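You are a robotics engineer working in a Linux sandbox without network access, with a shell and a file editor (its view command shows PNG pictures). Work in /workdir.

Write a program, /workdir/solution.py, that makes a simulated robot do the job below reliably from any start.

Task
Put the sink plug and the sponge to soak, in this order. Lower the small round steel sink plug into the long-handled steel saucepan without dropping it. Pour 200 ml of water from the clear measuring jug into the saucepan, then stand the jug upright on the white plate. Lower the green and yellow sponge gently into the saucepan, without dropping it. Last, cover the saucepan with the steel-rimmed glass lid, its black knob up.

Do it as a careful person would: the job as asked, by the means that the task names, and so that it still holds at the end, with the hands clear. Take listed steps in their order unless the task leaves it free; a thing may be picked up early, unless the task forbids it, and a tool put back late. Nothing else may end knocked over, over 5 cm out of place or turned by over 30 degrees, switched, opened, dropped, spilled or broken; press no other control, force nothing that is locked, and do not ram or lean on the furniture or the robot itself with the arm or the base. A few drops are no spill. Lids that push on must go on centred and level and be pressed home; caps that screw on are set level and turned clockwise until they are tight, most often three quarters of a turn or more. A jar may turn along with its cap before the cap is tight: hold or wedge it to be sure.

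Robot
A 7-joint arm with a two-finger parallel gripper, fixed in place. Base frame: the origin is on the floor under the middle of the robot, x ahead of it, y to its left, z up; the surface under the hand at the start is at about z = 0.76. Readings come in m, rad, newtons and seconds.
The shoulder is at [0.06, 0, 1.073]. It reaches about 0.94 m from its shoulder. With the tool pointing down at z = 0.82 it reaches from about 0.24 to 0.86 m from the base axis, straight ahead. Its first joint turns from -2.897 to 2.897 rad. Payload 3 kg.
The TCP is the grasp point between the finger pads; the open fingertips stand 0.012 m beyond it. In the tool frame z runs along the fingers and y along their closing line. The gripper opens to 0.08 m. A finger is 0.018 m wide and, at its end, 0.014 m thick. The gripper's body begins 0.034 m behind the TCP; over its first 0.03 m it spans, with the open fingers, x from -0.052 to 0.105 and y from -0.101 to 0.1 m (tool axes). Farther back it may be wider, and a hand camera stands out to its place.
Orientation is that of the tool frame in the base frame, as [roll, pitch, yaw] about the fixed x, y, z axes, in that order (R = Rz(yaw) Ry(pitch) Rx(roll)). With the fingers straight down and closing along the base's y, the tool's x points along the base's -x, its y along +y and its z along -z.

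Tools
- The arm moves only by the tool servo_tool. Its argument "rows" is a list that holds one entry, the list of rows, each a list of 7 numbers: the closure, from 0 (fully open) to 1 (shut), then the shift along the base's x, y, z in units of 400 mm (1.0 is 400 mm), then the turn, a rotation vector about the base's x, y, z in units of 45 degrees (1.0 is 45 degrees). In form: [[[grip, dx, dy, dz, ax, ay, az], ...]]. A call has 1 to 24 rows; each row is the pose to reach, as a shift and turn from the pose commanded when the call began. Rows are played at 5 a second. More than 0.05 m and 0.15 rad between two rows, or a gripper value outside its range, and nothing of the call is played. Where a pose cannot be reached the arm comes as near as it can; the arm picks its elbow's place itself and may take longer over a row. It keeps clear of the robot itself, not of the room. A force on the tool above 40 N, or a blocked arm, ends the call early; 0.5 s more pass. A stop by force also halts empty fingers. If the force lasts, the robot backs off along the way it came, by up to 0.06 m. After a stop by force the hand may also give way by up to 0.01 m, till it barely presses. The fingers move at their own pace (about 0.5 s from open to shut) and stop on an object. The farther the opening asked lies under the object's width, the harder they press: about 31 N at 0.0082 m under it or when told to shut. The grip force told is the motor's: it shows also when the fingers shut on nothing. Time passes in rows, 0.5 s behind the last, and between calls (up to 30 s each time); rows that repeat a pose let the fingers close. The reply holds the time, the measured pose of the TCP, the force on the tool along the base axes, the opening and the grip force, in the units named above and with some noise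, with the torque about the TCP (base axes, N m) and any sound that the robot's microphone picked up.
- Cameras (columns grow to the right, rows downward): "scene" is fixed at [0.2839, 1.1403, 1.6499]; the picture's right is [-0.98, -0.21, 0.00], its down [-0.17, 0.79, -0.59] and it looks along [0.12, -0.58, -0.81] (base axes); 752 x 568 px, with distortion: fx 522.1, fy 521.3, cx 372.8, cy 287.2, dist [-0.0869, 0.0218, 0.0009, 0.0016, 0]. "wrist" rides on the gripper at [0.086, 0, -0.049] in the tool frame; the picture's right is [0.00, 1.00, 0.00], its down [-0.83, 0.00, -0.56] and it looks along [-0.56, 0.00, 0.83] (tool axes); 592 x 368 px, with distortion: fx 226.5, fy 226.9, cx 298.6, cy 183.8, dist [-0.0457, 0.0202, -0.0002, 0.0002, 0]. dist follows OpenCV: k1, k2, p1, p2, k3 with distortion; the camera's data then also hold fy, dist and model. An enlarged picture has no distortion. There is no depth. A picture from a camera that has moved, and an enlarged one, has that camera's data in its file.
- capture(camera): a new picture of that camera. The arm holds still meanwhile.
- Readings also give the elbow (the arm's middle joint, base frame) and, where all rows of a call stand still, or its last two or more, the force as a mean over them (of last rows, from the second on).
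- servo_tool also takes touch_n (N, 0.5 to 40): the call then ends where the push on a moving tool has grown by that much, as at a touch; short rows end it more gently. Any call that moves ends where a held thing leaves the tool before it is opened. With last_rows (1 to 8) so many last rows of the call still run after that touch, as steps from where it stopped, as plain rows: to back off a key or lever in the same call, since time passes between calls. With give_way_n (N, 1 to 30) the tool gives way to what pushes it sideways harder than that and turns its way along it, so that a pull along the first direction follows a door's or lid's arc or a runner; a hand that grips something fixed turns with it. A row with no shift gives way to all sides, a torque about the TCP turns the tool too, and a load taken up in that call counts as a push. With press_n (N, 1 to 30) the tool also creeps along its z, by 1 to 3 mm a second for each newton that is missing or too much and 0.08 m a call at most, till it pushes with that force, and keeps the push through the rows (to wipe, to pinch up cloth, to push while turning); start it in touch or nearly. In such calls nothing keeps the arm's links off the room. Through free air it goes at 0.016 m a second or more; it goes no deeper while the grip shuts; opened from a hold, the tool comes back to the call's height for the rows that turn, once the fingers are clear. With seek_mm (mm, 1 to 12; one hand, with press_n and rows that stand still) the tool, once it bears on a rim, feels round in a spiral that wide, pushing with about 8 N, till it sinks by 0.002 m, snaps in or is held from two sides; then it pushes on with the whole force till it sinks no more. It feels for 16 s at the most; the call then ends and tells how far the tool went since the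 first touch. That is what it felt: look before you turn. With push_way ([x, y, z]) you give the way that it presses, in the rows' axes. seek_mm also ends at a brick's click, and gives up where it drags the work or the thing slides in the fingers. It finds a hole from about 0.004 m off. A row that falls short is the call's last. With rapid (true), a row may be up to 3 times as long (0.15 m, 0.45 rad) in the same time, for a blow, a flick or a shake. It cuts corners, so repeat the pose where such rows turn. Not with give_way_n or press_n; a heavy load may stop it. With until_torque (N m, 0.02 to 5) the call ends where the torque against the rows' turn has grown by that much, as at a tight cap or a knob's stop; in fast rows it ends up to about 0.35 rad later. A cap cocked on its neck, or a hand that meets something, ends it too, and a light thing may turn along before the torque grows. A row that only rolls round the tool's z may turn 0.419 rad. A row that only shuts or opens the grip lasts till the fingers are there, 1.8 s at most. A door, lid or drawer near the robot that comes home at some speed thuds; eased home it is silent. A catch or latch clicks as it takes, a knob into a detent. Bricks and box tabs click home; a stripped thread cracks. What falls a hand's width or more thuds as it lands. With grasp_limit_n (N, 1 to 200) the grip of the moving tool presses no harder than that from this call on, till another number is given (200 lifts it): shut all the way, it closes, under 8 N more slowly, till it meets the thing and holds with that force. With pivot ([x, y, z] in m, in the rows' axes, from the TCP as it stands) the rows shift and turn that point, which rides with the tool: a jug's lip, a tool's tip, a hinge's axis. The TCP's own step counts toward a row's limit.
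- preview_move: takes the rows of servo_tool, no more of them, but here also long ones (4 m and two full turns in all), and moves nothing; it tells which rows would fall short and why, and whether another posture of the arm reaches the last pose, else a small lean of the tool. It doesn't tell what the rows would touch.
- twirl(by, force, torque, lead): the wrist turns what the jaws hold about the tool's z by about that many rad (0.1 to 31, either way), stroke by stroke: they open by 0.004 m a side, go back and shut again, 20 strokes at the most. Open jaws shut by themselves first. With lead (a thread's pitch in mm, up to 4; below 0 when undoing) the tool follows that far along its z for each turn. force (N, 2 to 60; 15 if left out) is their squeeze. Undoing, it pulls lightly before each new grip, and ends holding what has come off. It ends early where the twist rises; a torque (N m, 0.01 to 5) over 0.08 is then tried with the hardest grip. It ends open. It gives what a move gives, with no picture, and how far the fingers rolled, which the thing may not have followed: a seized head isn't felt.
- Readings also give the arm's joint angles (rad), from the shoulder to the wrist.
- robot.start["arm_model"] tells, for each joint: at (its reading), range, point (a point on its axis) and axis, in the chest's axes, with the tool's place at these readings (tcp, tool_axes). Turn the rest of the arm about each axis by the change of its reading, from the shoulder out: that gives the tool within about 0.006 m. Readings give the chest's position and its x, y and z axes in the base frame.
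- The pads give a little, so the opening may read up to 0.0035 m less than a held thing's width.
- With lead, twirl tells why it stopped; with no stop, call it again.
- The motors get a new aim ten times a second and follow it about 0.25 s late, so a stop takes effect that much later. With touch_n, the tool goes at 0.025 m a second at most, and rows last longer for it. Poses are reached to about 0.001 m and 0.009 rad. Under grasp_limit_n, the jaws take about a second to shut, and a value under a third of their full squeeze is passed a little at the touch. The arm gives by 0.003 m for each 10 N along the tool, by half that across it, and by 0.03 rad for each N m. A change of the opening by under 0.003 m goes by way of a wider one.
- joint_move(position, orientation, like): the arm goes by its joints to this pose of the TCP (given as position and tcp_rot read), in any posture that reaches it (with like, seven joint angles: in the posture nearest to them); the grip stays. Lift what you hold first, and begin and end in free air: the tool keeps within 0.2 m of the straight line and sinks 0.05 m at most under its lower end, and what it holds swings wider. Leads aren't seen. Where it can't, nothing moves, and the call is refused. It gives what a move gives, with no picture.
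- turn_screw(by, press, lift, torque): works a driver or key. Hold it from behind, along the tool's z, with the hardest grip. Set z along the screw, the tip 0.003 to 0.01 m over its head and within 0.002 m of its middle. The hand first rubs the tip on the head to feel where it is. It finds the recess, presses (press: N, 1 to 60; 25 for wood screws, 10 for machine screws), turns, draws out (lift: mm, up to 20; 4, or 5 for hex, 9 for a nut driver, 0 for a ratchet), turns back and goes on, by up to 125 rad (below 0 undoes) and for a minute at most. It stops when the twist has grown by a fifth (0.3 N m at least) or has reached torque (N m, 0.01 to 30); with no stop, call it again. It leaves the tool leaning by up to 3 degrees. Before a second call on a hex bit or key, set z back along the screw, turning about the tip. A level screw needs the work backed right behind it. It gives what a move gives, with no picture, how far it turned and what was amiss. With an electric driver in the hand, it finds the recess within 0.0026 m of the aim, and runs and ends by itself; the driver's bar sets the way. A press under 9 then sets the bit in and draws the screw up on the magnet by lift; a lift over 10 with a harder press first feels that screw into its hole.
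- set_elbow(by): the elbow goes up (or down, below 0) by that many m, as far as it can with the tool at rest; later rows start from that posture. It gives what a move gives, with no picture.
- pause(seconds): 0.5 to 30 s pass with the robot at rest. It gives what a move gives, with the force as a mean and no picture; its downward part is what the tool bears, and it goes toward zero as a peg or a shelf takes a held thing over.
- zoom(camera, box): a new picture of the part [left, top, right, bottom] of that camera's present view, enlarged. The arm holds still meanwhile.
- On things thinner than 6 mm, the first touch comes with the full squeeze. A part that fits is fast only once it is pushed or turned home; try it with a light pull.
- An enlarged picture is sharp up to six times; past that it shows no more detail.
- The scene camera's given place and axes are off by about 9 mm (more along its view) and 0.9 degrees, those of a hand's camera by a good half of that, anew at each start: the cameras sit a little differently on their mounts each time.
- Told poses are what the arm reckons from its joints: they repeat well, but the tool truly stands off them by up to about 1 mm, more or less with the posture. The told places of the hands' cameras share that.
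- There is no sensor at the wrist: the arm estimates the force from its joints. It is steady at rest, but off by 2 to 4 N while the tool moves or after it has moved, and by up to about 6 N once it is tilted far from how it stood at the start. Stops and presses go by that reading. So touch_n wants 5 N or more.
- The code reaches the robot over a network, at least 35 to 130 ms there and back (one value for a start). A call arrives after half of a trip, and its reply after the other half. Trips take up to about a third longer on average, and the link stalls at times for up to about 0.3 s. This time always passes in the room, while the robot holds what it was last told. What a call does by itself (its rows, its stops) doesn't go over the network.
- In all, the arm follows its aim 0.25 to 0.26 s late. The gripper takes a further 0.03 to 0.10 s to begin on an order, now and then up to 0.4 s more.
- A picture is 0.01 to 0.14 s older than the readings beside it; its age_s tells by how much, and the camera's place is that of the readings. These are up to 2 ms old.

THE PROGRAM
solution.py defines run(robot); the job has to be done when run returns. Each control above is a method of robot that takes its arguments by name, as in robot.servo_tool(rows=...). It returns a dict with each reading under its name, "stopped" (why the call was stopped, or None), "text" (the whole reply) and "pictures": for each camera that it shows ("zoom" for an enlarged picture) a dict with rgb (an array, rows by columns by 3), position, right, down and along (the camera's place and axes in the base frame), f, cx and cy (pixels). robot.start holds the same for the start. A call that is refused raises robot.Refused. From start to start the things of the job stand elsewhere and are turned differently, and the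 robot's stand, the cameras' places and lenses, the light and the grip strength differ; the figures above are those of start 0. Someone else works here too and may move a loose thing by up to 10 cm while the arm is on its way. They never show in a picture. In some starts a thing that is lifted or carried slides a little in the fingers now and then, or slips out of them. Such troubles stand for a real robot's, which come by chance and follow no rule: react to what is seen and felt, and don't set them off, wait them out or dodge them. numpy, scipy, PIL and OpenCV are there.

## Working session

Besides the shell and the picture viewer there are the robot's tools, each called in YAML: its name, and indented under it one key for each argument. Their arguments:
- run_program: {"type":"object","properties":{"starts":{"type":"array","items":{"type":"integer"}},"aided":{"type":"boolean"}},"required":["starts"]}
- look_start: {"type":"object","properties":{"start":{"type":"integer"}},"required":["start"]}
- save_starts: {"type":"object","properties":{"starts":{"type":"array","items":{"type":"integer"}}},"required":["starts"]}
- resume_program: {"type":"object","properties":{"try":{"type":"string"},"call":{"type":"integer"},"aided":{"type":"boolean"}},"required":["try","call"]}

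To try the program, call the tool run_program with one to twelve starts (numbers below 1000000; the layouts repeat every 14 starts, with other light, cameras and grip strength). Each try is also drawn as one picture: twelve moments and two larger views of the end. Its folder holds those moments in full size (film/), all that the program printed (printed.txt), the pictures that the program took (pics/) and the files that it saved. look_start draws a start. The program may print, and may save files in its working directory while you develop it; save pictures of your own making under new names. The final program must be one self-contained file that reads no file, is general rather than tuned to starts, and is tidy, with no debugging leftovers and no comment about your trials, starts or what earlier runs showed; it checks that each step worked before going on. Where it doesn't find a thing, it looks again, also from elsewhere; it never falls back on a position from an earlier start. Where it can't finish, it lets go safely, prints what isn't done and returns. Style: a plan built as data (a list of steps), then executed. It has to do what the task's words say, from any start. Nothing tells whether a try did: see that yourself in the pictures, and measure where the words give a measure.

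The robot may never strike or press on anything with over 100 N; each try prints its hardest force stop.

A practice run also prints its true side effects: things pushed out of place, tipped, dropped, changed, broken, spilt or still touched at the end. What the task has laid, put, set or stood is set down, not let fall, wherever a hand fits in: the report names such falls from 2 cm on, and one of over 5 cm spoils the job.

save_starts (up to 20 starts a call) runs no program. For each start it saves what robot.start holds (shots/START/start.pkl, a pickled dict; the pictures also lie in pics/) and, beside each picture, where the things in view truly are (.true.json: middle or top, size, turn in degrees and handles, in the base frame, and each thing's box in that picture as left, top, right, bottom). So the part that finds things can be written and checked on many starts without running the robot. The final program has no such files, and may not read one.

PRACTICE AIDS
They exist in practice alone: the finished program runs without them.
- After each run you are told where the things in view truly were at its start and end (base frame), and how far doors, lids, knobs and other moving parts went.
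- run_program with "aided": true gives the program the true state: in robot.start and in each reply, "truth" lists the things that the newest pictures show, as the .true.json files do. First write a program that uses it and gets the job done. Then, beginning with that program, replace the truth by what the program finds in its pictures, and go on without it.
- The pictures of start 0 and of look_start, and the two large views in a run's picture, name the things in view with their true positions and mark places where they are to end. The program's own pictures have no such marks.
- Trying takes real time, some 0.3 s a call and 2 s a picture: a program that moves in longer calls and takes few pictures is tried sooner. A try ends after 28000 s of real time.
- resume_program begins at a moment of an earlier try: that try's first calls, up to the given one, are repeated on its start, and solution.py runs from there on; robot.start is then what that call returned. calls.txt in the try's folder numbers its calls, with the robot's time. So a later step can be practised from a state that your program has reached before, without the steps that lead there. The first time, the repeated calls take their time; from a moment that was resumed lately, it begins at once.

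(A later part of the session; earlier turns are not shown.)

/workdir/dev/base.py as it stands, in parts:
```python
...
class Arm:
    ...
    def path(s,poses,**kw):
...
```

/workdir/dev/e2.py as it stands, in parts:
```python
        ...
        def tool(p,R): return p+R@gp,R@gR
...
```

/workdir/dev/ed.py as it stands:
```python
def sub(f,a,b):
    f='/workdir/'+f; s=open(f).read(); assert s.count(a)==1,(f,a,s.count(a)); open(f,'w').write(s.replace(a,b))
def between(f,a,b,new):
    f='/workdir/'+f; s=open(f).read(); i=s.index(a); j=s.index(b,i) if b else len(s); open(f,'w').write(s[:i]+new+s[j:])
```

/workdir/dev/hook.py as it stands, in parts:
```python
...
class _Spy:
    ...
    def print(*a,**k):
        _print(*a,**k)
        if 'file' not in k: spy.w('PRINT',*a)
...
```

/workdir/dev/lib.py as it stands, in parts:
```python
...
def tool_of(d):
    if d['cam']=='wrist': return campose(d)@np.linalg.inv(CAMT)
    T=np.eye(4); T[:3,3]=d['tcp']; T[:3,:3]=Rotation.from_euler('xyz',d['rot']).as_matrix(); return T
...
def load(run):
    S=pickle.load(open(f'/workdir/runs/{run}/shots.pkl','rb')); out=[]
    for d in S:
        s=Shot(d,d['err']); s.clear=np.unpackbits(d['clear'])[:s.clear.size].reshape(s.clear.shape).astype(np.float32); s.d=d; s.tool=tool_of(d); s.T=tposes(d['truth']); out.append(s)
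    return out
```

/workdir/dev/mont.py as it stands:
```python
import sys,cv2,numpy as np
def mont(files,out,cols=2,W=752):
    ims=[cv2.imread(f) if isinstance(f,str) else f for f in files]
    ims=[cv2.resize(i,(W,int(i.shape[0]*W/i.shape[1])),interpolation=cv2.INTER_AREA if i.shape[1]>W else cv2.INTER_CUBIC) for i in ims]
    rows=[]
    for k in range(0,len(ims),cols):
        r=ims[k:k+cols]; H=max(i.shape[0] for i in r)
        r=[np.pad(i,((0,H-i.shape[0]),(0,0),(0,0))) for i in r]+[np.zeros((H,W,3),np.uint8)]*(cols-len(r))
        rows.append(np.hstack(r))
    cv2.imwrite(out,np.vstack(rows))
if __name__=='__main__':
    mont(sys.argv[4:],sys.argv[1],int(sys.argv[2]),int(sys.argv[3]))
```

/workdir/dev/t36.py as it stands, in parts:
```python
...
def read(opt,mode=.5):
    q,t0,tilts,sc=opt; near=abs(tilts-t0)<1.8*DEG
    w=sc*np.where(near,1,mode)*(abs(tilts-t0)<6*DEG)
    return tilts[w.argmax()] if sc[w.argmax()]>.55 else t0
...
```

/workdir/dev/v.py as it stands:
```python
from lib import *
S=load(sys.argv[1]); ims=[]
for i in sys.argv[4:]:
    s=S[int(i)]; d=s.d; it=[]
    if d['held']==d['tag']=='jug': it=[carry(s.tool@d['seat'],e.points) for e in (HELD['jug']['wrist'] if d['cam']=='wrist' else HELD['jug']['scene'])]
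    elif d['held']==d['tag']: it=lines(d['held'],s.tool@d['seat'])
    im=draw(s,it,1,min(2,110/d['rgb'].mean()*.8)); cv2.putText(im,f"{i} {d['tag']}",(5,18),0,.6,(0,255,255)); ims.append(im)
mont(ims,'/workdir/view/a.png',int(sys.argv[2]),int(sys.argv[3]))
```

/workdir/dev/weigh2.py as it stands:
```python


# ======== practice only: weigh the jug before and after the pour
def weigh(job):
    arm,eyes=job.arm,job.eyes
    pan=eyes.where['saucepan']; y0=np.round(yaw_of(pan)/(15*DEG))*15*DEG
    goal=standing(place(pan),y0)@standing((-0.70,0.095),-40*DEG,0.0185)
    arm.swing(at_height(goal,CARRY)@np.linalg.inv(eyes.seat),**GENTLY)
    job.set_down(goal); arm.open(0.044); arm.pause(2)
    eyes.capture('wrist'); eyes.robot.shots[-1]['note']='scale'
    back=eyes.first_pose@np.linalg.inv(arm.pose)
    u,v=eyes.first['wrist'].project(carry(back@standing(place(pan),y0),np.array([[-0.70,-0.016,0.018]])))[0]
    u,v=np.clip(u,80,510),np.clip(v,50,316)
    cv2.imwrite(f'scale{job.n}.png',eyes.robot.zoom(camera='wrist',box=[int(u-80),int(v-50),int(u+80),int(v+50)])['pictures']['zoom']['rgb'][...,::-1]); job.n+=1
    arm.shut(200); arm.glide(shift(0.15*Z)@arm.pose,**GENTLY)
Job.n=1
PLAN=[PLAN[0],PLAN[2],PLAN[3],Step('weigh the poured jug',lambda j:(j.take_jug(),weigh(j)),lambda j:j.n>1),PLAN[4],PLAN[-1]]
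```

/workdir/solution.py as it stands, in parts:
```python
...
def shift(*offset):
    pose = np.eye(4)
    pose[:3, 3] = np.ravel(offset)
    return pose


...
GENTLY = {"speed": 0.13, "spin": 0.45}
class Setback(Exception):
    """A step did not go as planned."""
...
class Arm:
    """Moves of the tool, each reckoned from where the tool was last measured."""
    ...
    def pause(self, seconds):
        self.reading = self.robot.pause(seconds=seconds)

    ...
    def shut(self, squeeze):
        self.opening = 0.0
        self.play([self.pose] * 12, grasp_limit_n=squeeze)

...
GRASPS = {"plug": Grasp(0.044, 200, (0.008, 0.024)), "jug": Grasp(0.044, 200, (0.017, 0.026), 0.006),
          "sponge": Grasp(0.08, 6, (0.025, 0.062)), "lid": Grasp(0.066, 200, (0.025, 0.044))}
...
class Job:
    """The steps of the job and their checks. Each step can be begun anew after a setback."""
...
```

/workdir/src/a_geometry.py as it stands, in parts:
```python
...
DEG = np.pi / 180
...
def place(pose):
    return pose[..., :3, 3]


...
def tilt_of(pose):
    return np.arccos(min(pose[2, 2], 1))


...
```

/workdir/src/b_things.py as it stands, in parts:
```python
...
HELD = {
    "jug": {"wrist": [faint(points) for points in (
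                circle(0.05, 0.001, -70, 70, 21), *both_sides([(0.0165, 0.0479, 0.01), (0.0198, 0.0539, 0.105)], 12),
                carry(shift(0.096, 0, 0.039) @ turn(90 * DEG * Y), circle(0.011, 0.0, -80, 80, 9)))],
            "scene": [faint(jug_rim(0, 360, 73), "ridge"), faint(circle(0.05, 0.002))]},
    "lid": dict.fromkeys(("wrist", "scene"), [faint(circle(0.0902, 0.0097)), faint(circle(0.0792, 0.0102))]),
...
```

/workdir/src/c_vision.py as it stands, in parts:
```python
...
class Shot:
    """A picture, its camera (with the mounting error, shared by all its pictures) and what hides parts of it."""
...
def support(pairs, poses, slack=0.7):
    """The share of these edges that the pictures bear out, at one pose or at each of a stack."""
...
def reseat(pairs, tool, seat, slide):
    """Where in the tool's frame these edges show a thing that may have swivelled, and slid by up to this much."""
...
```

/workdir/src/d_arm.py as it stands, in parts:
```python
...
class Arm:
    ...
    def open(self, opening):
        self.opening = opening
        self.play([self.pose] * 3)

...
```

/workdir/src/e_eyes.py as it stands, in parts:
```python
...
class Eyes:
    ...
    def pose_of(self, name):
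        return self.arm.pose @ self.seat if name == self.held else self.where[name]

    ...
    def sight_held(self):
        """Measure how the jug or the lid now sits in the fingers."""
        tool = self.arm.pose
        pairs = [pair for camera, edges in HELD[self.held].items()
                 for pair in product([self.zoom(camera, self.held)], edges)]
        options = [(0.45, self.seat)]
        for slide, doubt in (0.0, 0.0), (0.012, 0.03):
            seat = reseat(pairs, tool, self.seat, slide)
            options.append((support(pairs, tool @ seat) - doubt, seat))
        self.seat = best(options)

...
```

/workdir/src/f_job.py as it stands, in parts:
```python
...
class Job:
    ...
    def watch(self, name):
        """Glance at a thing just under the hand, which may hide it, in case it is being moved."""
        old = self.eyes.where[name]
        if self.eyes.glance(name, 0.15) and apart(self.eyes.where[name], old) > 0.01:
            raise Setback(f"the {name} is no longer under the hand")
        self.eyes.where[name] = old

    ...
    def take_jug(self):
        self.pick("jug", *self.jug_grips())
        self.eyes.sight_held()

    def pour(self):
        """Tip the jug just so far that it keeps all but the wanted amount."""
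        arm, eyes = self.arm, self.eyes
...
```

View /workdir/view/a.png

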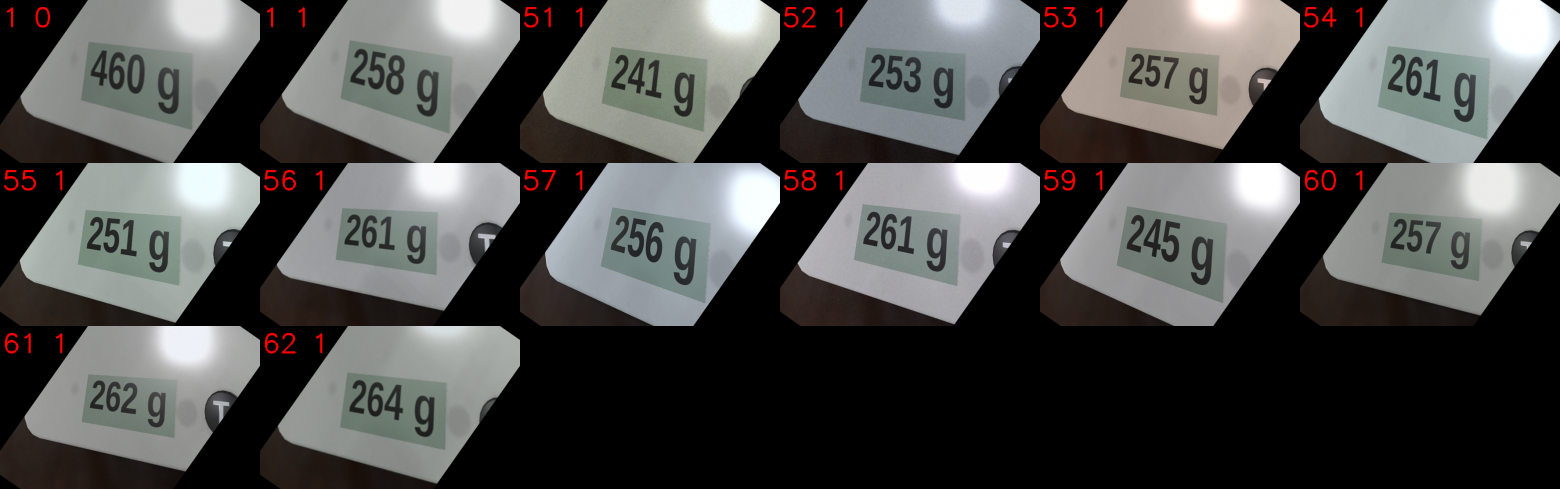

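```bash
cd /workdir && for s in 59 55 52; do echo == $s; grep "sight_held\|read_tilt" runs/024_start$s/log.txt | cut -c1-200; done; cd dev; cat > t39.py <<'EOF'
from lib import *
import re,os
from multiprocessing import Pool
cv2.setNumThreads(1)
def prep(d):
    s=Shot(d,d['err']); s.clear=np.unpackbits(d['clear'])[:s.clear.size].reshape(s.clear.shape).astype(np.float32); return s
def one(run):
    S=pickle.load(open(f'/workdir/runs/{run}/shots.pkl','rb')); out=[]
    for l in open(f'/workdir/runs/{run}/log.txt'):
        m=re.match(r'sight_held.* sh(\d+) ',l)
        if not m: continue
        i=int(m[1]); ds=S[i:i+2]; tool=tool_of(ds[1]); P=[list(product([prep(d)],HELD['jug'][d['cam']])) for d in ds]; pairs=P[0]+P[1]
        t=[t for t in ds[1]['truth'] if t['name']=='measuring jug'][0]
        o=f"{run} {i} true {t['tilt']}"
        for sl in(0,.012):
            s=reseat(pairs,tool,ds[0]['seat'],sl); o+=f" | {support(pairs,tool@s):.2f} w{support(P[0],tool@s):.2f} s{support(P[1],tool@s):.2f} {tilt_of(tool@s)/DEG:.1f} {place(np.linalg.inv(s))[[0,2]]*1000}"
        out.append(o)
    return '\n'.join(out)
if __name__=='__main__': print(*Pool(2).map(one,sys.argv[1:]),sep='\n')
EOF
python t39.py 024_start51 024_start59
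```

```text
== 59
sight_held () -> None 0.61 sh12 <[0.2106, 0.6414, 0.9233] yaw -95.0 tilt 0.9> grip <[0.0697, -0.0, 0.1273] yaw -0.1 tilt 157.2> err [-0.6, 0.4, 0.1] true yaw -95.0 tilt 1 [221s]
sight_held () -> None 0.63 sh16 <[0.547, 0.5285, 0.8761] yaw -40.3 tilt 54.3> grip <[0.0705, -0.0001, 0.1277] yaw 0.1 tilt 157.6> err [-0.4, 0.4, -1.2] true yaw -40.0 tilt 55 [301s]
sight_held () -> None 0.64 sh20 <[0.5472, 0.5264, 0.9095] yaw -41.2 tilt 70.7> grip <[0.0686, -0.0001, 0.1217] yaw 0.4 tilt 156.0> err [-2.4, 2.1, 2.9] true yaw -40.0 tilt 70 [677s]
read_tilt () -> 1.215 69.6 deg 150 ml [737s]
sight_held () -> None 0.73 sh23 <[0.5434, 0.531, 0.9219] yaw -39.5 tilt 74.9> grip <[0.0655, -0.0, 0.1134] yaw 0.2 tilt 154.5> err [-6.4, 6.1, 9.6] true yaw -38.0 tilt 72 [992s]
read_tilt () -> 1.246 71.4 deg 122 ml [1040s]
sight_held () -> None 0.75 sh26 <[0.5461, 0.5277, 0.9231] yaw -39.7 tilt 76.5> grip <[0.0654, 0.0003, 0.1134] yaw 0.4 tilt 154.8> err [-6.3, 5.6, 8.9] true yaw -38.0 tilt 74 [1544s]
read_tilt () -> 1.272 72.9 deg 101 ml [1587s]
sight_held () -> None 0.76 sh29 <[0.5452, 0.5283, 0.9228] yaw -41.9 tilt 76.3> grip <[0.0653, 0.0003, 0.1135] yaw 0.6 tilt 155.1> err [-6.8, 5.4, 8.8] true yaw -39.0 tilt 74 [1667s]
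read_tilt () -> 1.267 72.6 deg 105 ml [1673s]
sight_held () -> None 0.75 sh32 <[0.5453, 0.5274, 0.9236] yaw -39.7 tilt 76.6> grip <[0.0652, 0.0004, 0.1136] yaw 0.6 tilt 155.2> err [-6.7, 5.8, 9.3] true yaw -38.0 tilt 74 [1687s]
read_tilt () -> 1.274 73.0 deg 99 ml [1690s]
sight_held () -> None 0.57 sh35 <[0.4757, 0.5888, 0.9159] yaw -39.8 tilt 0.7> grip <[0.0705, -0.0001, 0.1223] yaw 0.1 tilt 155.5> err [0.4, -0.9, 2.3] true yaw -40.0 tilt 3 [1718s]
sight_held () -> None 0.58 sh38 <[-0.3019, 0.7431, 0.929] yaw -39.0 tilt 0.8> grip <[0.0717, -0.0002, 0.1247] yaw -0.7 tilt 155.1> err [-0.9, -1.5, 1.7] true yaw -40.0 tilt 1 [1779s]
== 55
sight_held () -> None 0.74 sh12 <[0.254, 0.6216, 0.9236] yaw -0.3 tilt 0.9> grip <[0.0682, -0.0004, 0.1272] yaw 0.2 tilt 163.5> err [1.2, 0.8, 0.4] true yaw 0.0 tilt 2 [260s]
sight_held () -> None 0.71 sh16 <[0.6005, 0.4753, 0.877] yaw -41.2 tilt 55.7> grip <[0.0683, -0.0004, 0.1272] yaw 0.6 tilt 162.4> err [0.4, 0.5, 0.5] true yaw -40.0 tilt 56 [318s]
sight_held () -> None 0.60 sh20 <[0.6012, 0.4768, 0.9072] yaw -39.0 tilt 70.3> grip <[0.0682, -0.0005, 0.1272] yaw 0.1 tilt 162.6> err [0.7, 0.2, 1.1] true yaw -39.0 tilt 70 [684s]
read_tilt () -> 1.232 70.6 deg 135 ml [759s]
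sight_held () -> None 0.54 sh23 <[0.5991, 0.477, 0.9121] yaw -39.9 tilt 72.6> grip <[0.0681, -0.0004, 0.1272] yaw 0.0 tilt 162.6> err [0.7, 0.5, 1.4] true yaw -40.0 tilt 73 [1028s]
read_tilt () -> 1.270 72.7 deg 103 ml [1092s]
sight_held () -> None 0.55 sh26 <[0.5989, 0.4764, 0.913] yaw -41.2 tilt 72.5> grip <[0.0674, -0.0004, 0.1274] yaw 0.7 tilt 163.2> err [0.9, 0.4, 1.4] true yaw -39.0 tilt 73 [1312s]
read_tilt () -> 1.274 73.0 deg 100 ml [1359s]
sight_held () -> None 0.62 sh29 <[0.5347, 0.533, 0.9246] yaw -39.5 tilt 1.7> grip <[0.0681, -0.0004, 0.1251] yaw -0.2 tilt 161.7> err [2.4, -1.1, 1.5] true yaw -40.0 tilt 1 [1561s]
sight_held () -> None 0.74 sh32 <[-0.2523, 0.6994, 0.927] yaw -39.9 tilt 3.1> grip <[0.0668, -0.0004, 0.132] yaw -0.5 tilt 165.1> err [-0.4, 1.3, -0.4] true yaw -40.0 tilt 1 [1884s]
== 52
sight_held () -> None 0.67 sh12 <[0.5197, 0.3063, 0.9231] yaw -124.0 tilt 1.8> grip <[0.0684, 0.0003, 0.1268] yaw -0.9 tilt 168.7> err [-0.2, 1.2, 0.1] true yaw -125.0 tilt 2 [202s]
sight_held () -> None 0.70 sh16 <[0.5477, 0.0269, 0.8774] yaw -131.3 tilt 54.9> grip <[0.0673, 0.0003, 0.1271] yaw -0.3 tilt 168.2> err [-1.1, -0.3, 0.6] true yaw -132.0 tilt 55 [310s]
sight_held () -> None 0.52 sh20 <[0.5475, 0.0277, 0.905] yaw -131.6 tilt 69.6> grip <[0.0674, 0.0003, 0.1271] yaw 0.0 tilt 168.5> err [-0.4, -0.2, 0.6] true yaw -131.0 tilt 69 [698s]
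read_tilt () -> 1.215 69.6 deg 150 ml [761s]
sight_held () -> None 0.47 sh23 <[0.5473, 0.0288, 0.9112] yaw -129.6 tilt 72.1> grip <[0.0674, 0.0003, 0.127] yaw -0.0 tilt 168.6> err [-0.3, -0.1, 1.0] true yaw -130.0 tilt 72 [1016s]
read_tilt () -> 1.262 72.3 deg 109 ml [1078s]
sight_held () -> None 0.51 sh26 <[0.5484, 0.0283, 0.9117] yaw -129.6 tilt 72.5> grip <[0.0674, 0.0003, 0.127] yaw -0.2 tilt 168.7> err [-0.4, -0.0, 1.1] true yaw -130.0 tilt 72 [1598s]
read_tilt () -> 1.266 72.5 deg 106 ml [1644s]
sight_held () -> None 0.53 sh29 <[0.548, 0.029, 0.9124] yaw -129.8 tilt 72.8> grip <[0.0674, 0.0003, 0.127] yaw -0.2 tilt 168.9> err [-0.5, -0.3, 0.5] true yaw -130.0 tilt 73 [1762s]
read_tilt () -> 1.280 73.4 deg 95 ml [1779s]
sight_held () -> None 0.55 sh32 <[0.6036, 0.0965, 0.9238] yaw -130.2 tilt 0.2> grip <[0.0671, 0.0003, 0.1276] yaw -0.3 tilt 168.9> err [-1.0, -0.3, -0.7] true yaw -130.0 tilt 0 [1813s]
sight_held () -> None 0.69 sh35 <[0.2405, 0.7367, 0.93] yaw -85.1 tilt 1.6> grip <[0.0684, 0.0004, 0.124] yaw -0.3 tilt 167.7> err [-1.8, 0.1, 2.7] true yaw -86.0 tilt 1 [1872s]
024_start51 12 true 6 | 0.71 w0.82 s0.58 5.5 [ 68.35 127.09] | 0.75 w0.82 s0.67 1.7 [ 61.21 129.58]
024_start51 16 true 60 | 0.71 w0.83 s0.64 58.5 [ 65.93 131.12] | 0.74 w0.88 s0.67 58.8 [ 66.93 131.02]
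024_start51 20 true 74 | 0.68 w0.78 s0.63 73.7 [ 67.75 131.93] | 0.70 w0.80 s0.65 73.8 [ 68.63 131.85]
024_start51 23 true 1 | 0.66 w0.73 s0.60 1.2 [ 67.25 130.03] | 0.72 w0.75 s0.70 1.7 [ 67.54 128.06]
024_start51 26 true 1 | 0.55 w0.61 s0.49 0.9 [ 67.52 128.08] | 0.57 w0.65 s0.47 1.5 [ 66.76 129.44]
024_start59 12 true 1 | 0.63 w0.71 s0.59 0.9 [ 69.72 127.32] | 0.61 w0.68 s0.57 1.0 [ 70.28 126.73]
024_start59 16 true 55 | 0.68 w0.82 s0.62 54.3 [ 70.48 127.66] | 0.63 w0.73 s0.58 50.9 [ 68.68 137.67]
024_start59 20 true 70 | 0.60 w0.77 s0.50 69.6 [ 70.2  127.74] | 0.64 w0.75 s0.57 70.7 [ 68.6  121.69]
024_start59 23 true 72 | 0.70 w0.81 s0.62 73.0 [ 68.27 121.83] | 0.73 w0.75 s0.72 74.9 [ 65.46 113.4 ]
024_start59 26 true 74 | 0.77 w0.78 s0.75 76.5 [ 65.42 113.42] | 0.75 w0.74 s0.76 76.5 [ 65.08 112.89]
024_start59 29 true 74 | 0.77 w0.79 s0.75 76.3 [ 65.26 113.52] | 0.76 w0.84 s0.71 75.5 [ 66.39 117.12]
024_start59 32 true 74 | 0.74 w0.74 s0.74 76.6 [ 65.2  113.56] | 0.75 w0.71 s0.77 76.7 [ 64.92 113.31]
024_start59 35 true 3 | 0.46 w0.62 s0.39 0.5 [ 65.89 115.05] | 0.57 w0.70 s0.51 0.7 [ 70.55 122.25]
024_start59 38 true 1 | 0.57 w0.53 s0.61 0.8 [ 71.68 124.69] | 0.58 w0.54 s0.61 0.7 [ 71.72 125.31]
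```

```bash
cd /workdir/dev && python - <<'EOF'
from ed import *
sub('src/e_eyes.py',"(0.012, 0.03)","(0.012, 0.13)")
sub('src/e_eyes.py','''"""Measure how the jug or the lid now sits in the fingers."""''','''"""Measure how the jug or the lid now sits in the fingers; a slide counts only where it shows clearly."""''')
sub('src/f_job.py','''            eyes.sight_held()
            self.watch("saucepan")
            for _ in range(5):''','''            eyes.sight_held()
            shown = max(shown, tilt_of(eyes.pose_of("jug")))
            self.watch("saucepan")
            for _ in range(5):''')
EOF
cat > t40.py <<'EOF'
from lib import *
import re,os
from multiprocessing import Pool
from t39 import prep
def one(run):
    S=pickle.load(open(f'/workdir/runs/{run}/shots.pkl','rb')); out=[]
    for l in open(f'/workdir/runs/{run}/log.txt'):
        m=re.match(r'sight_held.* sh(\d+) ',l)
        if not m: continue
        i=int(m[1]); ds=S[i:i+2]; tool=tool_of(ds[1]); h=ds[0]['held']; pairs=[p for d in ds for p in product([prep(d)],HELD[h][d['cam']])]
        q=[support(pairs,tool@reseat(pairs,tool,ds[0]['seat'],sl)) for sl in(0,.012)]
        out.append((round(float(q[1]-q[0]),3),round(float(q[0]),2),run,i,h))
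    return out
if __name__=='__main__':
    R=sorted(sum(Pool(2).map(one,[os.path.basename(r) for p in('023','019') for r in glob.glob(f'/workdir/runs/{p}_*')]),[]))
    print(len(R),*R[-8:],sep='\n')
EOF
time python t40.py
```

```text
162
(0.058, 0.7, '023_start42', 41, 'jug')
(0.059, 0.62, '023_start41', 25, 'jug')
(0.082, 0.63, '023_start48', 62, 'lid')
(0.084, 0.64, '023_start45', 25, 'jug')
(0.087, 0.52, '019_start32', 21, 'jug')
(0.093, 0.61, '019_start35', 38, 'jug')
(0.131, 0.58, '023_start38', 49, 'jug')
(0.249, 0.5, '019_start34', 41, 'jug')
real	1m37.397s
user	3m4.931s
sys	0m5.193s
```

```bash
cd /workdir && for r in 019_start34 023_start38; do grep "sight_held" runs/$r/log.txt | cut -c1-200; done; grep -B8 -A14 "sight_held.*sh41" runs/019_start34/log.txt | cut -c1-200; rm -f view/a.png; python dev/v.py 019_start34 2 640 41 42
```

```text
sight_held () -> None 0.81 sh27 <[0.2008, 0.6194, 0.9249] yaw 0.2 tilt 0.8> grip <[0.0668, 0.0002, 0.1278] yaw -0.1 tilt 171.2> err [1.0, -0.5, 1.2] true yaw 0.0 tilt 1 [140s]
sight_held () -> None 0.67 sh31 <[0.5485, 0.4741, 0.8779] yaw -40.5 tilt 55.0> grip <[0.0661, 0.0002, 0.1279] yaw 0.1 tilt 170.6> err [-0.3, -0.4, 2.0] true yaw -40.0 tilt 56 [165s]
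sight_held () -> None 0.56 sh35 <[0.5505, 0.4731, 0.9064] yaw -40.2 tilt 71.6> grip <[0.0678, 0.0003, 0.1276] yaw 0.3 tilt 168.9> err [0.7, -0.6, 1.8] true yaw -39.0 tilt 71 [320s]
sight_held () -> None 0.58 sh38 <[0.5489, 0.476, 0.9118] yaw -39.2 tilt 72.8> grip <[0.0682, 0.0003, 0.1275] yaw 0.2 tilt 168.8> err [0.2, -0.5, 1.8] true yaw -39.0 tilt 72 [485s]
sight_held () -> None 0.54 sh41 <[0.4844, 0.5283, 0.9219] yaw -39.5 tilt 2.5> grip <[0.0681, 0.0003, 0.1275] yaw -0.2 tilt 166.1> err [2.9, -3.2, -3.0] true yaw -40.0 tilt 1 [578s]
sight_held () -> None 0.76 sh65 <[0.402, 0.5983, 0.9246] yaw 29.8 tilt 0.5> grip <[-0.0009, 0.0, 0.0497] yaw -69.9 tilt 179.6> err [1.3, -0.6, -0.4] true yaw -64.0 tilt 0 [801s]
sight_held () -> None 0.75 sh32 <[0.522, 0.3063, 0.9236] yaw -124.8 tilt 1.0> grip <[0.068, 0.0007, 0.127] yaw -0.3 tilt 169.2> err [-0.7, -0.4, -0.7] true yaw -125.0 tilt 1 [341s]
sight_held () -> None 0.69 sh36 <[0.5484, 0.0294, 0.8773] yaw -131.1 tilt 54.6> grip <[0.068, 0.0007, 0.127] yaw 0.3 tilt 169.0> err [-0.4, -1.1, -0.2] true yaw -130.0 tilt 55 [377s]
sight_held () -> None 0.55 sh40 <[0.548, 0.0276, 0.9031] yaw -128.2 tilt 69.1> grip <[0.0673, 0.0007, 0.1271] yaw -0.5 tilt 169.5> err [-0.4, -0.4, 0.3] true yaw -129.0 tilt 69 [588s]
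sight_held () -> None 0.55 sh43 <[0.5476, 0.0286, 0.9099] yaw -130.3 tilt 71.6> grip <[0.0671, 0.0006, 0.1271] yaw -0.4 tilt 169.6> err [-0.4, -0.4, 0.3] true yaw -131.0 tilt 72 [794s]
sight_held () -> None 0.52 sh46 <[0.5474, 0.0284, 0.9123] yaw -130.0 tilt 72.5> grip <[0.0671, 0.0006, 0.1271] yaw -0.5 tilt 169.7> err [0.0, -0.3, 0.6] true yaw -131.0 tilt 73 [948s]
sight_held () -> None 0.69 sh49 <[0.6032, 0.0952, 0.9229] yaw -130.4 tilt 1.2> grip <[0.0682, 0.0006, 0.1269] yaw 0.0 tilt 168.9> err [-0.7, -0.4, -0.3] true yaw -130.0 tilt 1 [1023s]
sight_held () -> None 0.72 sh73 <[0.6709, 0.1753, 0.9252] yaw 29.8 tilt 0.9> grip <[-0.0, 0.0, 0.05] yaw -170.2 tilt 159.3> err [0.1, -0.3, 0.2] true yaw 165.0 tilt 0 [1175s]
PRINT Poured about 200 ml.
  #72 pause n= t=117.2 p=[0.533, 0.4892, 1.0523] rot=[-3.136, 0.199, -0.695] F=[0.4, 0.7, -2.8] w=0.0217 38.0 q=[0.91, 0.44, -0.19, 1.51, 0.3, 1.23, -1.82] 
STEP stand the jug on the plate [565s]
  #73 pause n= t=119.8 p=[0.533, 0.4892, 1.0523] rot=[-3.136, 0.199, -0.695] F=[0.3, 0.6, -2.8] w=0.0217 38.5 q=[0.91, 0.44, -0.19, 1.51, 0.3, 1.23, -1.82] 
   SEAT jug [-1.6, 0.4, -0.3] tilt 1 mine 0.3
   shot 41 wrist jug
   SEAT jug [-1.6, 0.4, -0.3] tilt 1 mine 0.3
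   shot 42 scene jug
sight_held () -> None 0.54 sh41 <[0.4844, 0.5283, 0.9219] yaw -39.5 tilt 2.5> grip <[0.0681, 0.0003, 0.1275] yaw -0.2 tilt 166.1> err [2.9, -3.2, -3.0] true yaw -40.0 tilt 1 [578s]
choose (., .) -> 28 cost 0.00 twist 27 [578s]
  #76 servo_tool n=22 t=125.2 p=[0.2952, 0.7563, 1.052] rot=[-3.133, 0.239, -1.396] F=[1.0, -0.3, -3.3] w=0.0217 38.5 q=[1.36, 0.72, -0.18, 1.12, 0.25, 1.1, -0.6] 
   SEAT jug [-4.3, -1.2, -1.3] tilt 3 mine 0.2
   shot 43 wrist plate
   SEAT jug [-4.3, -1.2, -1.3] tilt 3 mine 0.2
   shot 44 scene plate
   search plate [43, 44] 0.05 <[0.2846, 0.823, 0.76] yaw -0.0 tilt 0.0> q=0.84 err [0.6, -1.0, 0.0] true yaw -106.0 tilt 0
  #79 servo_tool n=12 t=128.4 p=[0.297, 0.7559, 0.9186] rot=[-3.131, 0.246, -1.405] F=[0.2, 1.2, -2.1] w=0.0217 38.0 q=[1.37, 0.84, -0.17, 1.27, 0.3, 0.83, -0.65] 
   SEAT jug [-4.4, -1.8, -2.3] tilt 3 mine 0.2
   shot 45 wrist plate
   SEAT jug [-4.4, -1.8, -2.3] tilt 3 mine 0.2
   shot 46 scene plate
   search plate [45, 46] 0.15 <[0.2841, 0.823, 0.76] yaw -0.0 tilt 0.0> q=0.91 err [0.1, -1.0, 0.0] true yaw -106.0 tilt 0
  #82 servo_tool n=13 t=131.7 p=[0.2966, 0.7557, 0.9003] rot=[-3.131, 0.246, -1.405] F=[1.1, 1.1, -2.2] w=0.0217 37.9 q=[1.36, 0.86, -0.16, 1.28, 0.31, 0.8, -0.65] 
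```

View /workdir/view/a.png

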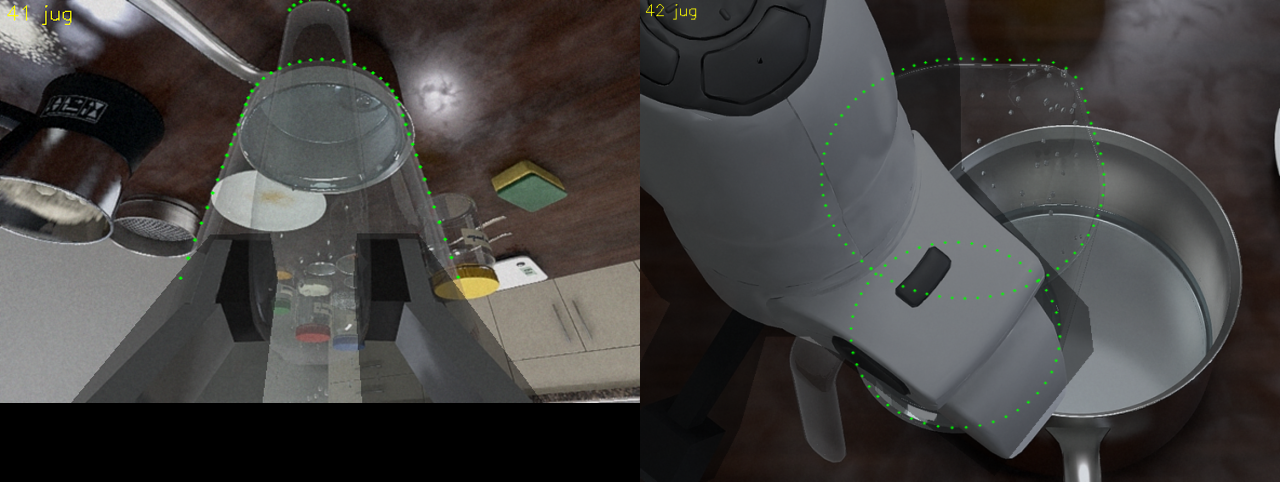

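```bash
cd /workdir && cat > dev/slip.py <<'EOF'


# ======== practice only: let each thing go once during its lift, to try the recovery
_init=Job.__init__
def _i(self,robot):
    _init(self,robot); self.arm.job=self
    rng=np.random.default_rng(int(robot.start['pictures']['scene']['f']*1000))
    self.arm.todo={'plug':rng.uniform(.02,.16),'sponge':rng.uniform(.02,.16),'lid':rng.uniform(.01,.06),'jug':rng.uniform(.005,.02)}
Job.__init__=_i
_glide=Arm.glide
def _g(self,*goals,**k):
    name=self.job.eyes.held
    if name in self.todo:
        h=self.todo.pop(name); print('TEST: letting go of',name,'at %.3f'%h)
        _glide(self,shift(h*Z)@self.pose,**GENTLY); self.open(min(0.08,self.width+0.028)); self.pause(0.5)
        if h<0.04: _glide(self,shift(0.03*Z)@self.pose,**GENTLY)
        self.shut(GRASPS[name].squeeze)
        raise Setback('the held thing left the tool')
    return _glide(self,*goals,**k)
Arm.glide=_g
EOF
cat src/*.py dev/slip.py dev/hook.py > solution.py && python -c "import solution"
```

```text
(no output)
```

run_program:
  starts: [63,64,65,66,67,68]
  aided: true

```text
start 63: the program ran to its end; ended at 312 s after 194 calls; force stops 0; side effects: none; picture: runs/025_start63/film.png
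truly, at the start (base frame, m): plug middle [0.384, 0.385, 0.773], turned 173.0 degrees; saucepan middle [0.483, 0.55, 0.809], turned 0.0 degrees; measuring jug middle [0.225, 0.57, 0.832], turned 0.0 degrees; side plate middle [0.222, 0.777, 0.77], turned 178.0 degrees; sponge middle [0.252, 0.37, 0.776]; saucepan lid middle [0.599, 0.348, 0.789], turned -96.0 degrees
truly, at the end (base frame, m): plug middle [0.379, 0.511, 0.778], turned -117.0 degrees; saucepan middle [0.484, 0.55, 0.809], turned 0.0 degrees; measuring jug middle [0.233, 0.769, 0.839], turned -39.0 degrees; side plate middle [0.222, 0.777, 0.77], turned 177.0 degrees; sponge middle [0.408, 0.559, 0.785]; saucepan lid middle [0.4, 0.551, 0.875], turned -66.0 degrees; storage jar lid middle [0.055, 0.565, 0.894], turned 12.0 degrees; big grinder jar middle [0.577, 0.8, 0.833], turned 0.0 degrees; storage jar middle [0.055, 0.565, 0.829], turned 12.0 degrees
truly, parts that move: dial turns from 0 (shut) to 355 (open) degrees: 0 at the start, 0 to 0 on the way, 0 at the end; mixer speed dial turns from 0 (shut) to 120 (open) degrees: 0 at the start, 0 to 0 on the way, 0 at the end
TEST: letting go of plug at 0.067
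Setback in 'lower the plug into the saucepan': the held thing left the tool.
The jug holds about 303 ml.
TEST: letting go of jug at 0.014
Setback in 'pour 200 ml into the saucepan': the held thing left the tool.
Poured about 200 ml.
TEST: letting go of sponge at 0.086
Setback in 'lower the sponge into the saucepan': the held thing left the tool.
TEST: letting go of lid at 0.037
Setback in 'cover the saucepan with the lid': the held thing left the tool.
All steps are done.

start 64: the program ran to its end; ended at 311 s after 194 calls; force stops 0; side effects: none; picture: runs/025_start64/film.png
truly, at the start (base frame, m): plug middle [0.348, -0.471, 0.773], turned 23.0 degrees; saucepan middle [0.6, -0.433, 0.809], turned -90.0 degrees; measuring jug middle [0.62, -0.175, 0.832], turned -90.0 degrees; side plate middle [0.811, -0.235, 0.77], turned 92.0 degrees; sponge middle [0.314, -0.225, 0.776]; saucepan lid middle [0.352, -0.754, 0.789], turned 4.0 degrees; storage jar lid middle [0.615, -0.005, 0.894], turned -78.0 degrees; storage jar middle [0.615, -0.005, 0.829], turned -78.0 degrees
truly, at the end (base frame, m): plug middle [0.56, -0.329, 0.778], turned 41.0 degrees; saucepan middle [0.6, -0.433, 0.809], turned -90.0 degrees; measuring jug middle [0.801, -0.246, 0.839], turned -130.0 degrees; side plate middle [0.811, -0.235, 0.77], turned 92.0 degrees; sponge middle [0.612, -0.358, 0.785]; saucepan lid middle [0.6, -0.351, 0.875], turned 35.0 degrees; storage jar lid middle [0.615, -0.005, 0.894], turned -78.0 degrees; big grinder jar middle [0.85, -0.527, 0.833], turned -90.0 degrees; storage jar middle [0.615, -0.005, 0.829], turned -78.0 degrees
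truly, parts that move: dial turns from 0 (shut) to 355 (open) degrees: 0 at the start, 0 to 0 on the way, 0 at the end; mixer speed dial turns from 0 (shut) to 120 (open) degrees: 0 at the start, 0 to 0 on the way, 0 at the end; mixer pulse button slides from 0 (shut) to 4 (open) mm: -0 at the start, -0 to -0 on the way, -0 at the end
TEST: letting go of plug at 0.075
Setback in 'lower the plug into the saucepan': the held thing left the tool.
The jug holds about 298 ml.
TEST: letting go of jug at 0.013
Setback in 'pour 200 ml into the saucepan': the held thing left the tool.
Poured about 200 ml.
TEST: letting go of sponge at 0.051
Setback in 'lower the sponge into the saucepan': the held thing left the tool.
TEST: letting go of lid at 0.038
Setback in 'cover the saucepan with the lid': the held thing left the tool.
All steps are done.

start 65: the program ran to its end; ended at 322 s after 190 calls; force stops 0; side effects: none; picture: runs/025_start65/film.png
truly, at the start (base frame, m): plug middle [0.546, -0.065, 0.773], turned -149.0 degrees; saucepan middle [0.801, 0.047, 0.809], turned -45.0 degrees; measuring jug middle [0.633, 0.244, 0.832], turned -45.0 degrees; side plate middle [0.783, 0.359, 0.77], turned -41.0 degrees; sponge middle [0.433, 0.071, 0.776]; saucepan lid middle [0.815, -0.276, 0.789], turned -41.0 degrees; storage jar lid middle [0.509, 0.361, 0.894], turned -33.0 degrees
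truly, at the end (base frame, m): plug middle [0.699, 0.09, 0.778], turned -124.0 degrees; saucepan middle [0.801, 0.047, 0.809], turned -45.0 degrees; measuring jug middle [0.78, 0.344, 0.839], turned -100.0 degrees; side plate middle [0.783, 0.359, 0.77], turned -41.0 degrees; sponge middle [0.758, 0.109, 0.784]; saucepan lid middle [0.743, 0.106, 0.875], turned -16.0 degrees; storage jar lid middle [0.509, 0.361, 0.894], turned -33.0 degrees; big grinder jar middle [1.044, 0.158, 0.833], turned -45.0 degrees; storage jar middle [0.509, 0.361, 0.829], turned -33.0 degrees
truly, parts that move: mixer speed dial turns from 0 (shut) to 120 (open) degrees: 0 at the start, 0 to 0 on the way, 0 at the end; dial turns from 0 (shut) to 355 (open) degrees: 0 at the start, 0 to 0 on the way, 0 at the end; mixer pulse button slides from 0 (shut) to 4 (open) mm: -0 at the start, -0 to -0 on the way, -0 at the end
TEST: letting go of plug at 0.075
Setback in 'lower the plug into the saucepan': the held thing left the tool.
The jug holds about 297 ml.
TEST: letting go of jug at 0.005
Setback in 'pour 200 ml into the saucepan': the held thing left the tool.
Poured about 196 ml.
TEST: letting go of sponge at 0.025
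Setback in 'lower the sponge into the saucepan': the held thing left the tool.
TEST: letting go of lid at 0.022
Setback in 'cover the saucepan with the lid': the held thing left the tool.
All steps are done.

start 66: the program ran to its end; ended at 320 s after 191 calls; force stops 0; side effects: none; picture: runs/025_start66/film.png
truly, at the start (base frame, m): plug middle [0.523, -0.018, 0.773], turned -67.0 degrees; saucepan middle [0.731, 0.118, 0.809], turned -45.0 degrees; measuring jug middle [0.51, 0.289, 0.832], turned -125.0 degrees; side plate middle [0.702, 0.47, 0.77], turned -137.0 degrees; sponge middle [0.293, 0.228, 0.776]; saucepan lid middle [0.845, -0.26, 0.789], turned 135.0 degrees; storage jar lid middle [0.438, 0.431, 0.894], turned -33.0 degrees
truly, at the end (base frame, m): saucepan middle [0.731, 0.118, 0.809], turned -45.0 degrees; measuring jug middle [0.7, 0.455, 0.839], turned -100.0 degrees; side plate middle [0.702, 0.47, 0.77], turned -137.0 degrees; sponge middle [0.684, 0.181, 0.785]; saucepan lid middle [0.673, 0.177, 0.875], turned 166.0 degrees; storage jar lid middle [0.438, 0.431, 0.894], turned -33.0 degrees; big grinder jar middle [0.973, 0.229, 0.833], turned -45.0 degrees; storage jar middle [0.438, 0.431, 0.829], turned -33.0 degrees
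truly, parts that move: kitchen scale tare button slides from 0 (shut) to 2 (open) mm: -0 at the start, -0 to -0 on the way, -0 at the end; dial turns from 0 (shut) to 355 (open) degrees: 0 at the start, 0 to 0 on the way, 0 at the end; mixer speed dial turns from 0 (shut) to 120 (open) degrees: 0 at the start, 0 to 0 on the way, 0 at the end; mixer pulse button slides from 0 (shut) to 4 (open) mm: -0 at the start, -0 to -0 on the way, -0 at the end
TEST: letting go of plug at 0.122
Setback in 'lower the plug into the saucepan': the held thing left the tool.
The jug holds about 298 ml.
TEST: letting go of jug at 0.010
Setback in 'pour 200 ml into the saucepan': the held thing left the tool.
Poured about 198 ml.
TEST: letting go of sponge at 0.097
Setback in 'lower the sponge into the saucepan': the held thing left the tool.
Setback in 'lower the sponge into the saucepan': the sponge is not where the hand went.
TEST: letting go of lid at 0.028
Setback in 'cover the saucepan with the lid': the held thing left the tool.
All steps are done.

start 67: the program ran to its end; ended at 310 s after 191 calls; force stops 0; side effects: none; picture: runs/025_start67/film.png
truly, at the start (base frame, m): plug middle [0.412, 0.291, 0.773], turned -8.0 degrees; saucepan middle [0.483, 0.55, 0.809], turned 0.0 degrees; measuring jug middle [0.225, 0.57, 0.832], turned 0.0 degrees; side plate middle [0.25, 0.79, 0.77], turned 0.0 degrees; sponge middle [0.076, 0.395, 0.776]; saucepan lid middle [0.821, 0.361, 0.789], turned -80.0 degrees
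truly, at the end (base frame, m): plug middle [0.379, 0.511, 0.778], turned 4.0 degrees; saucepan middle [0.483, 0.55, 0.809], turned 0.0 degrees; measuring jug middle [0.259, 0.78, 0.839], turned -50.0 degrees; side plate middle [0.25, 0.79, 0.77], turned 0.0 degrees; sponge middle [0.407, 0.56, 0.785]; saucepan lid middle [0.4, 0.551, 0.875], turned -46.0 degrees; storage jar lid middle [0.055, 0.565, 0.894], turned 12.0 degrees; big grinder jar middle [0.577, 0.8, 0.833], turned 0.0 degrees; storage jar middle [0.055, 0.565, 0.829], turned 12.0 degrees
truly, parts that move: kitchen scale tare button slides from 0 (shut) to 2 (open) mm: -0 at the start, -0 to -0 on the way, -0 at the end; dial turns from 0 (shut) to 355 (open) degrees: 0 at the start, 0 to 0 on the way, 0 at the end; mixer speed dial turns from 0 (shut) to 120 (open) degrees: 0 at the start, 0 to 0 on the way, 0 at the end; mixer pulse button slides from 0 (shut) to 4 (open) mm: -0 at the start, -0 to -0 on the way, -0 at the end
TEST: letting go of plug at 0.113
Setback in 'lower the plug into the saucepan': the held thing left the tool.
The jug holds about 300 ml.
TEST: letting go of jug at 0.012
Setback in 'pour 200 ml into the saucepan': the held thing left the tool.
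Poured about 198 ml.
TEST: letting go of sponge at 0.141
Setback in 'lower the sponge into the saucepan': the held thing left the tool.
Setback in 'lower the sponge into the saucepan': the sponge is not where the hand went.
TEST: letting go of lid at 0.026
Setback in 'cover the saucepan with the lid': the held thing left the tool.
All steps are done.

start 68: the program ran to its end; ended at 323 s after 199 calls; force stops 0; side effects: none; picture: runs/025_start68/film.png
truly, at the start (base frame, m): plug middle [0.307, 0.496, 0.773], turned 111.0 degrees; saucepan middle [0.433, 0.65, 0.809], turned 0.0 degrees; measuring jug middle [0.175, 0.67, 0.832], turned 0.0 degrees; side plate middle [0.2, 0.89, 0.77], turned 0.0 degrees; sponge middle [-0.009, 0.403, 0.776]; saucepan lid middle [0.752, 0.411, 0.789], turned 90.0 degrees; storage jar lid middle [0.005, 0.665, 0.894], turned 12.0 degrees
truly, at the end (base frame, m): plug middle [0.328, 0.609, 0.778], turned -169.0 degrees; saucepan middle [0.433, 0.65, 0.809], turned 0.0 degrees; measuring jug middle [0.201, 0.876, 0.839], turned -82.0 degrees; side plate middle [0.2, 0.89, 0.77], turned 0.0 degrees; sponge middle [0.357, 0.661, 0.784]; saucepan lid middle [0.35, 0.65, 0.875], turned 125.0 degrees; storage jar lid middle [0.005, 0.665, 0.894], turned 12.0 degrees; big grinder jar middle [0.527, 0.9, 0.833], turned 0.0 degrees; storage jar middle [0.005, 0.665, 0.829], turned 12.0 degrees
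truly, parts that move: kitchen scale tare button slides from 0 (shut) to 2 (open) mm: -0 at the start, -0 to -0 on the way, -0 at the end; dial turns from 0 (shut) to 355 (open) degrees: 0 at the start, 0 to 0 on the way, 0 at the end; mixer speed dial turns from 0 (shut) to 120 (open) degrees: 0 at the start, 0 to 0 on the way, 0 at the end; mixer pulse button slides from 0 (shut) to 4 (open) mm: -0 at the start, -0 to -0 on the way, -0 at the end
TEST: letting go of plug at 0.067
Setback in 'lower the plug into the saucepan': the held thing left the tool.
Setback in 'lower the plug into the saucepan': the plug is not where the hand went.
Setback in 'lower the plug into the saucepan': the plug is not where the hand went.
The jug holds about 296 ml.
TEST: letting go of jug at 0.014
Setback in 'pour 200 ml into the saucepan': the held thing left the tool.
Poured about 197 ml.
TEST: letting go of sponge at 0.086
Setback in 'lower the sponge into the saucepan': the held thing left the tool.
TEST: letting go of lid at 0.037
Setback in 'cover the saucepan with the lid': the held thing left the tool.
All steps are done.
```

```bash
cd /workdir && cat src/*.py > /tmp/clean.py && awk 'length>120{print FILENAME": "FNR}' src/*.py; python - <<'EOF'
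import ast,re,collections,tokenize
s=open('/tmp/clean.py').read(); t=ast.parse(s)
c=collections.Counter(k.string for k in tokenize.generate_tokens(open('/tmp/clean.py').readline) if k.type==1)
names=set()
for n in ast.walk(t):
    if isinstance(n,(ast.FunctionDef,ast.ClassDef)): names.add(n.name)
    if isinstance(n,ast.alias): names.add(n.asname or n.name)
    if isinstance(n,ast.Name) and isinstance(n.ctx,ast.Store): names.add(n.id)
    if isinstance(n,ast.Attribute) and isinstance(n.ctx,ast.Store): names.add(n.attr)
print('used once:',[n for n in names if c[n]<2])
for f in ast.walk(t):
    if isinstance(f,ast.FunctionDef):
        loads={n.id for n in ast.walk(f) if isinstance(n,ast.Name) and isinstance(n.ctx,ast.Load)}
        st={n.id for n in ast.walk(f) if isinstance(n,ast.Name) and isinstance(n.ctx,ast.Store)}|{a.arg for a in f.args.args}
        if st-loads-{'_'}: print(f.name,st-loads-{'_'})
print(re.findall(r'\n\n\n\n+',s), repr(s[-40:]))
EOF
cat src/*.py dev/weigh2.py dev/hook.py > solution.py
```

```text
used once: ['run']
[] 'return\n    print("All steps are done.")\n'
```

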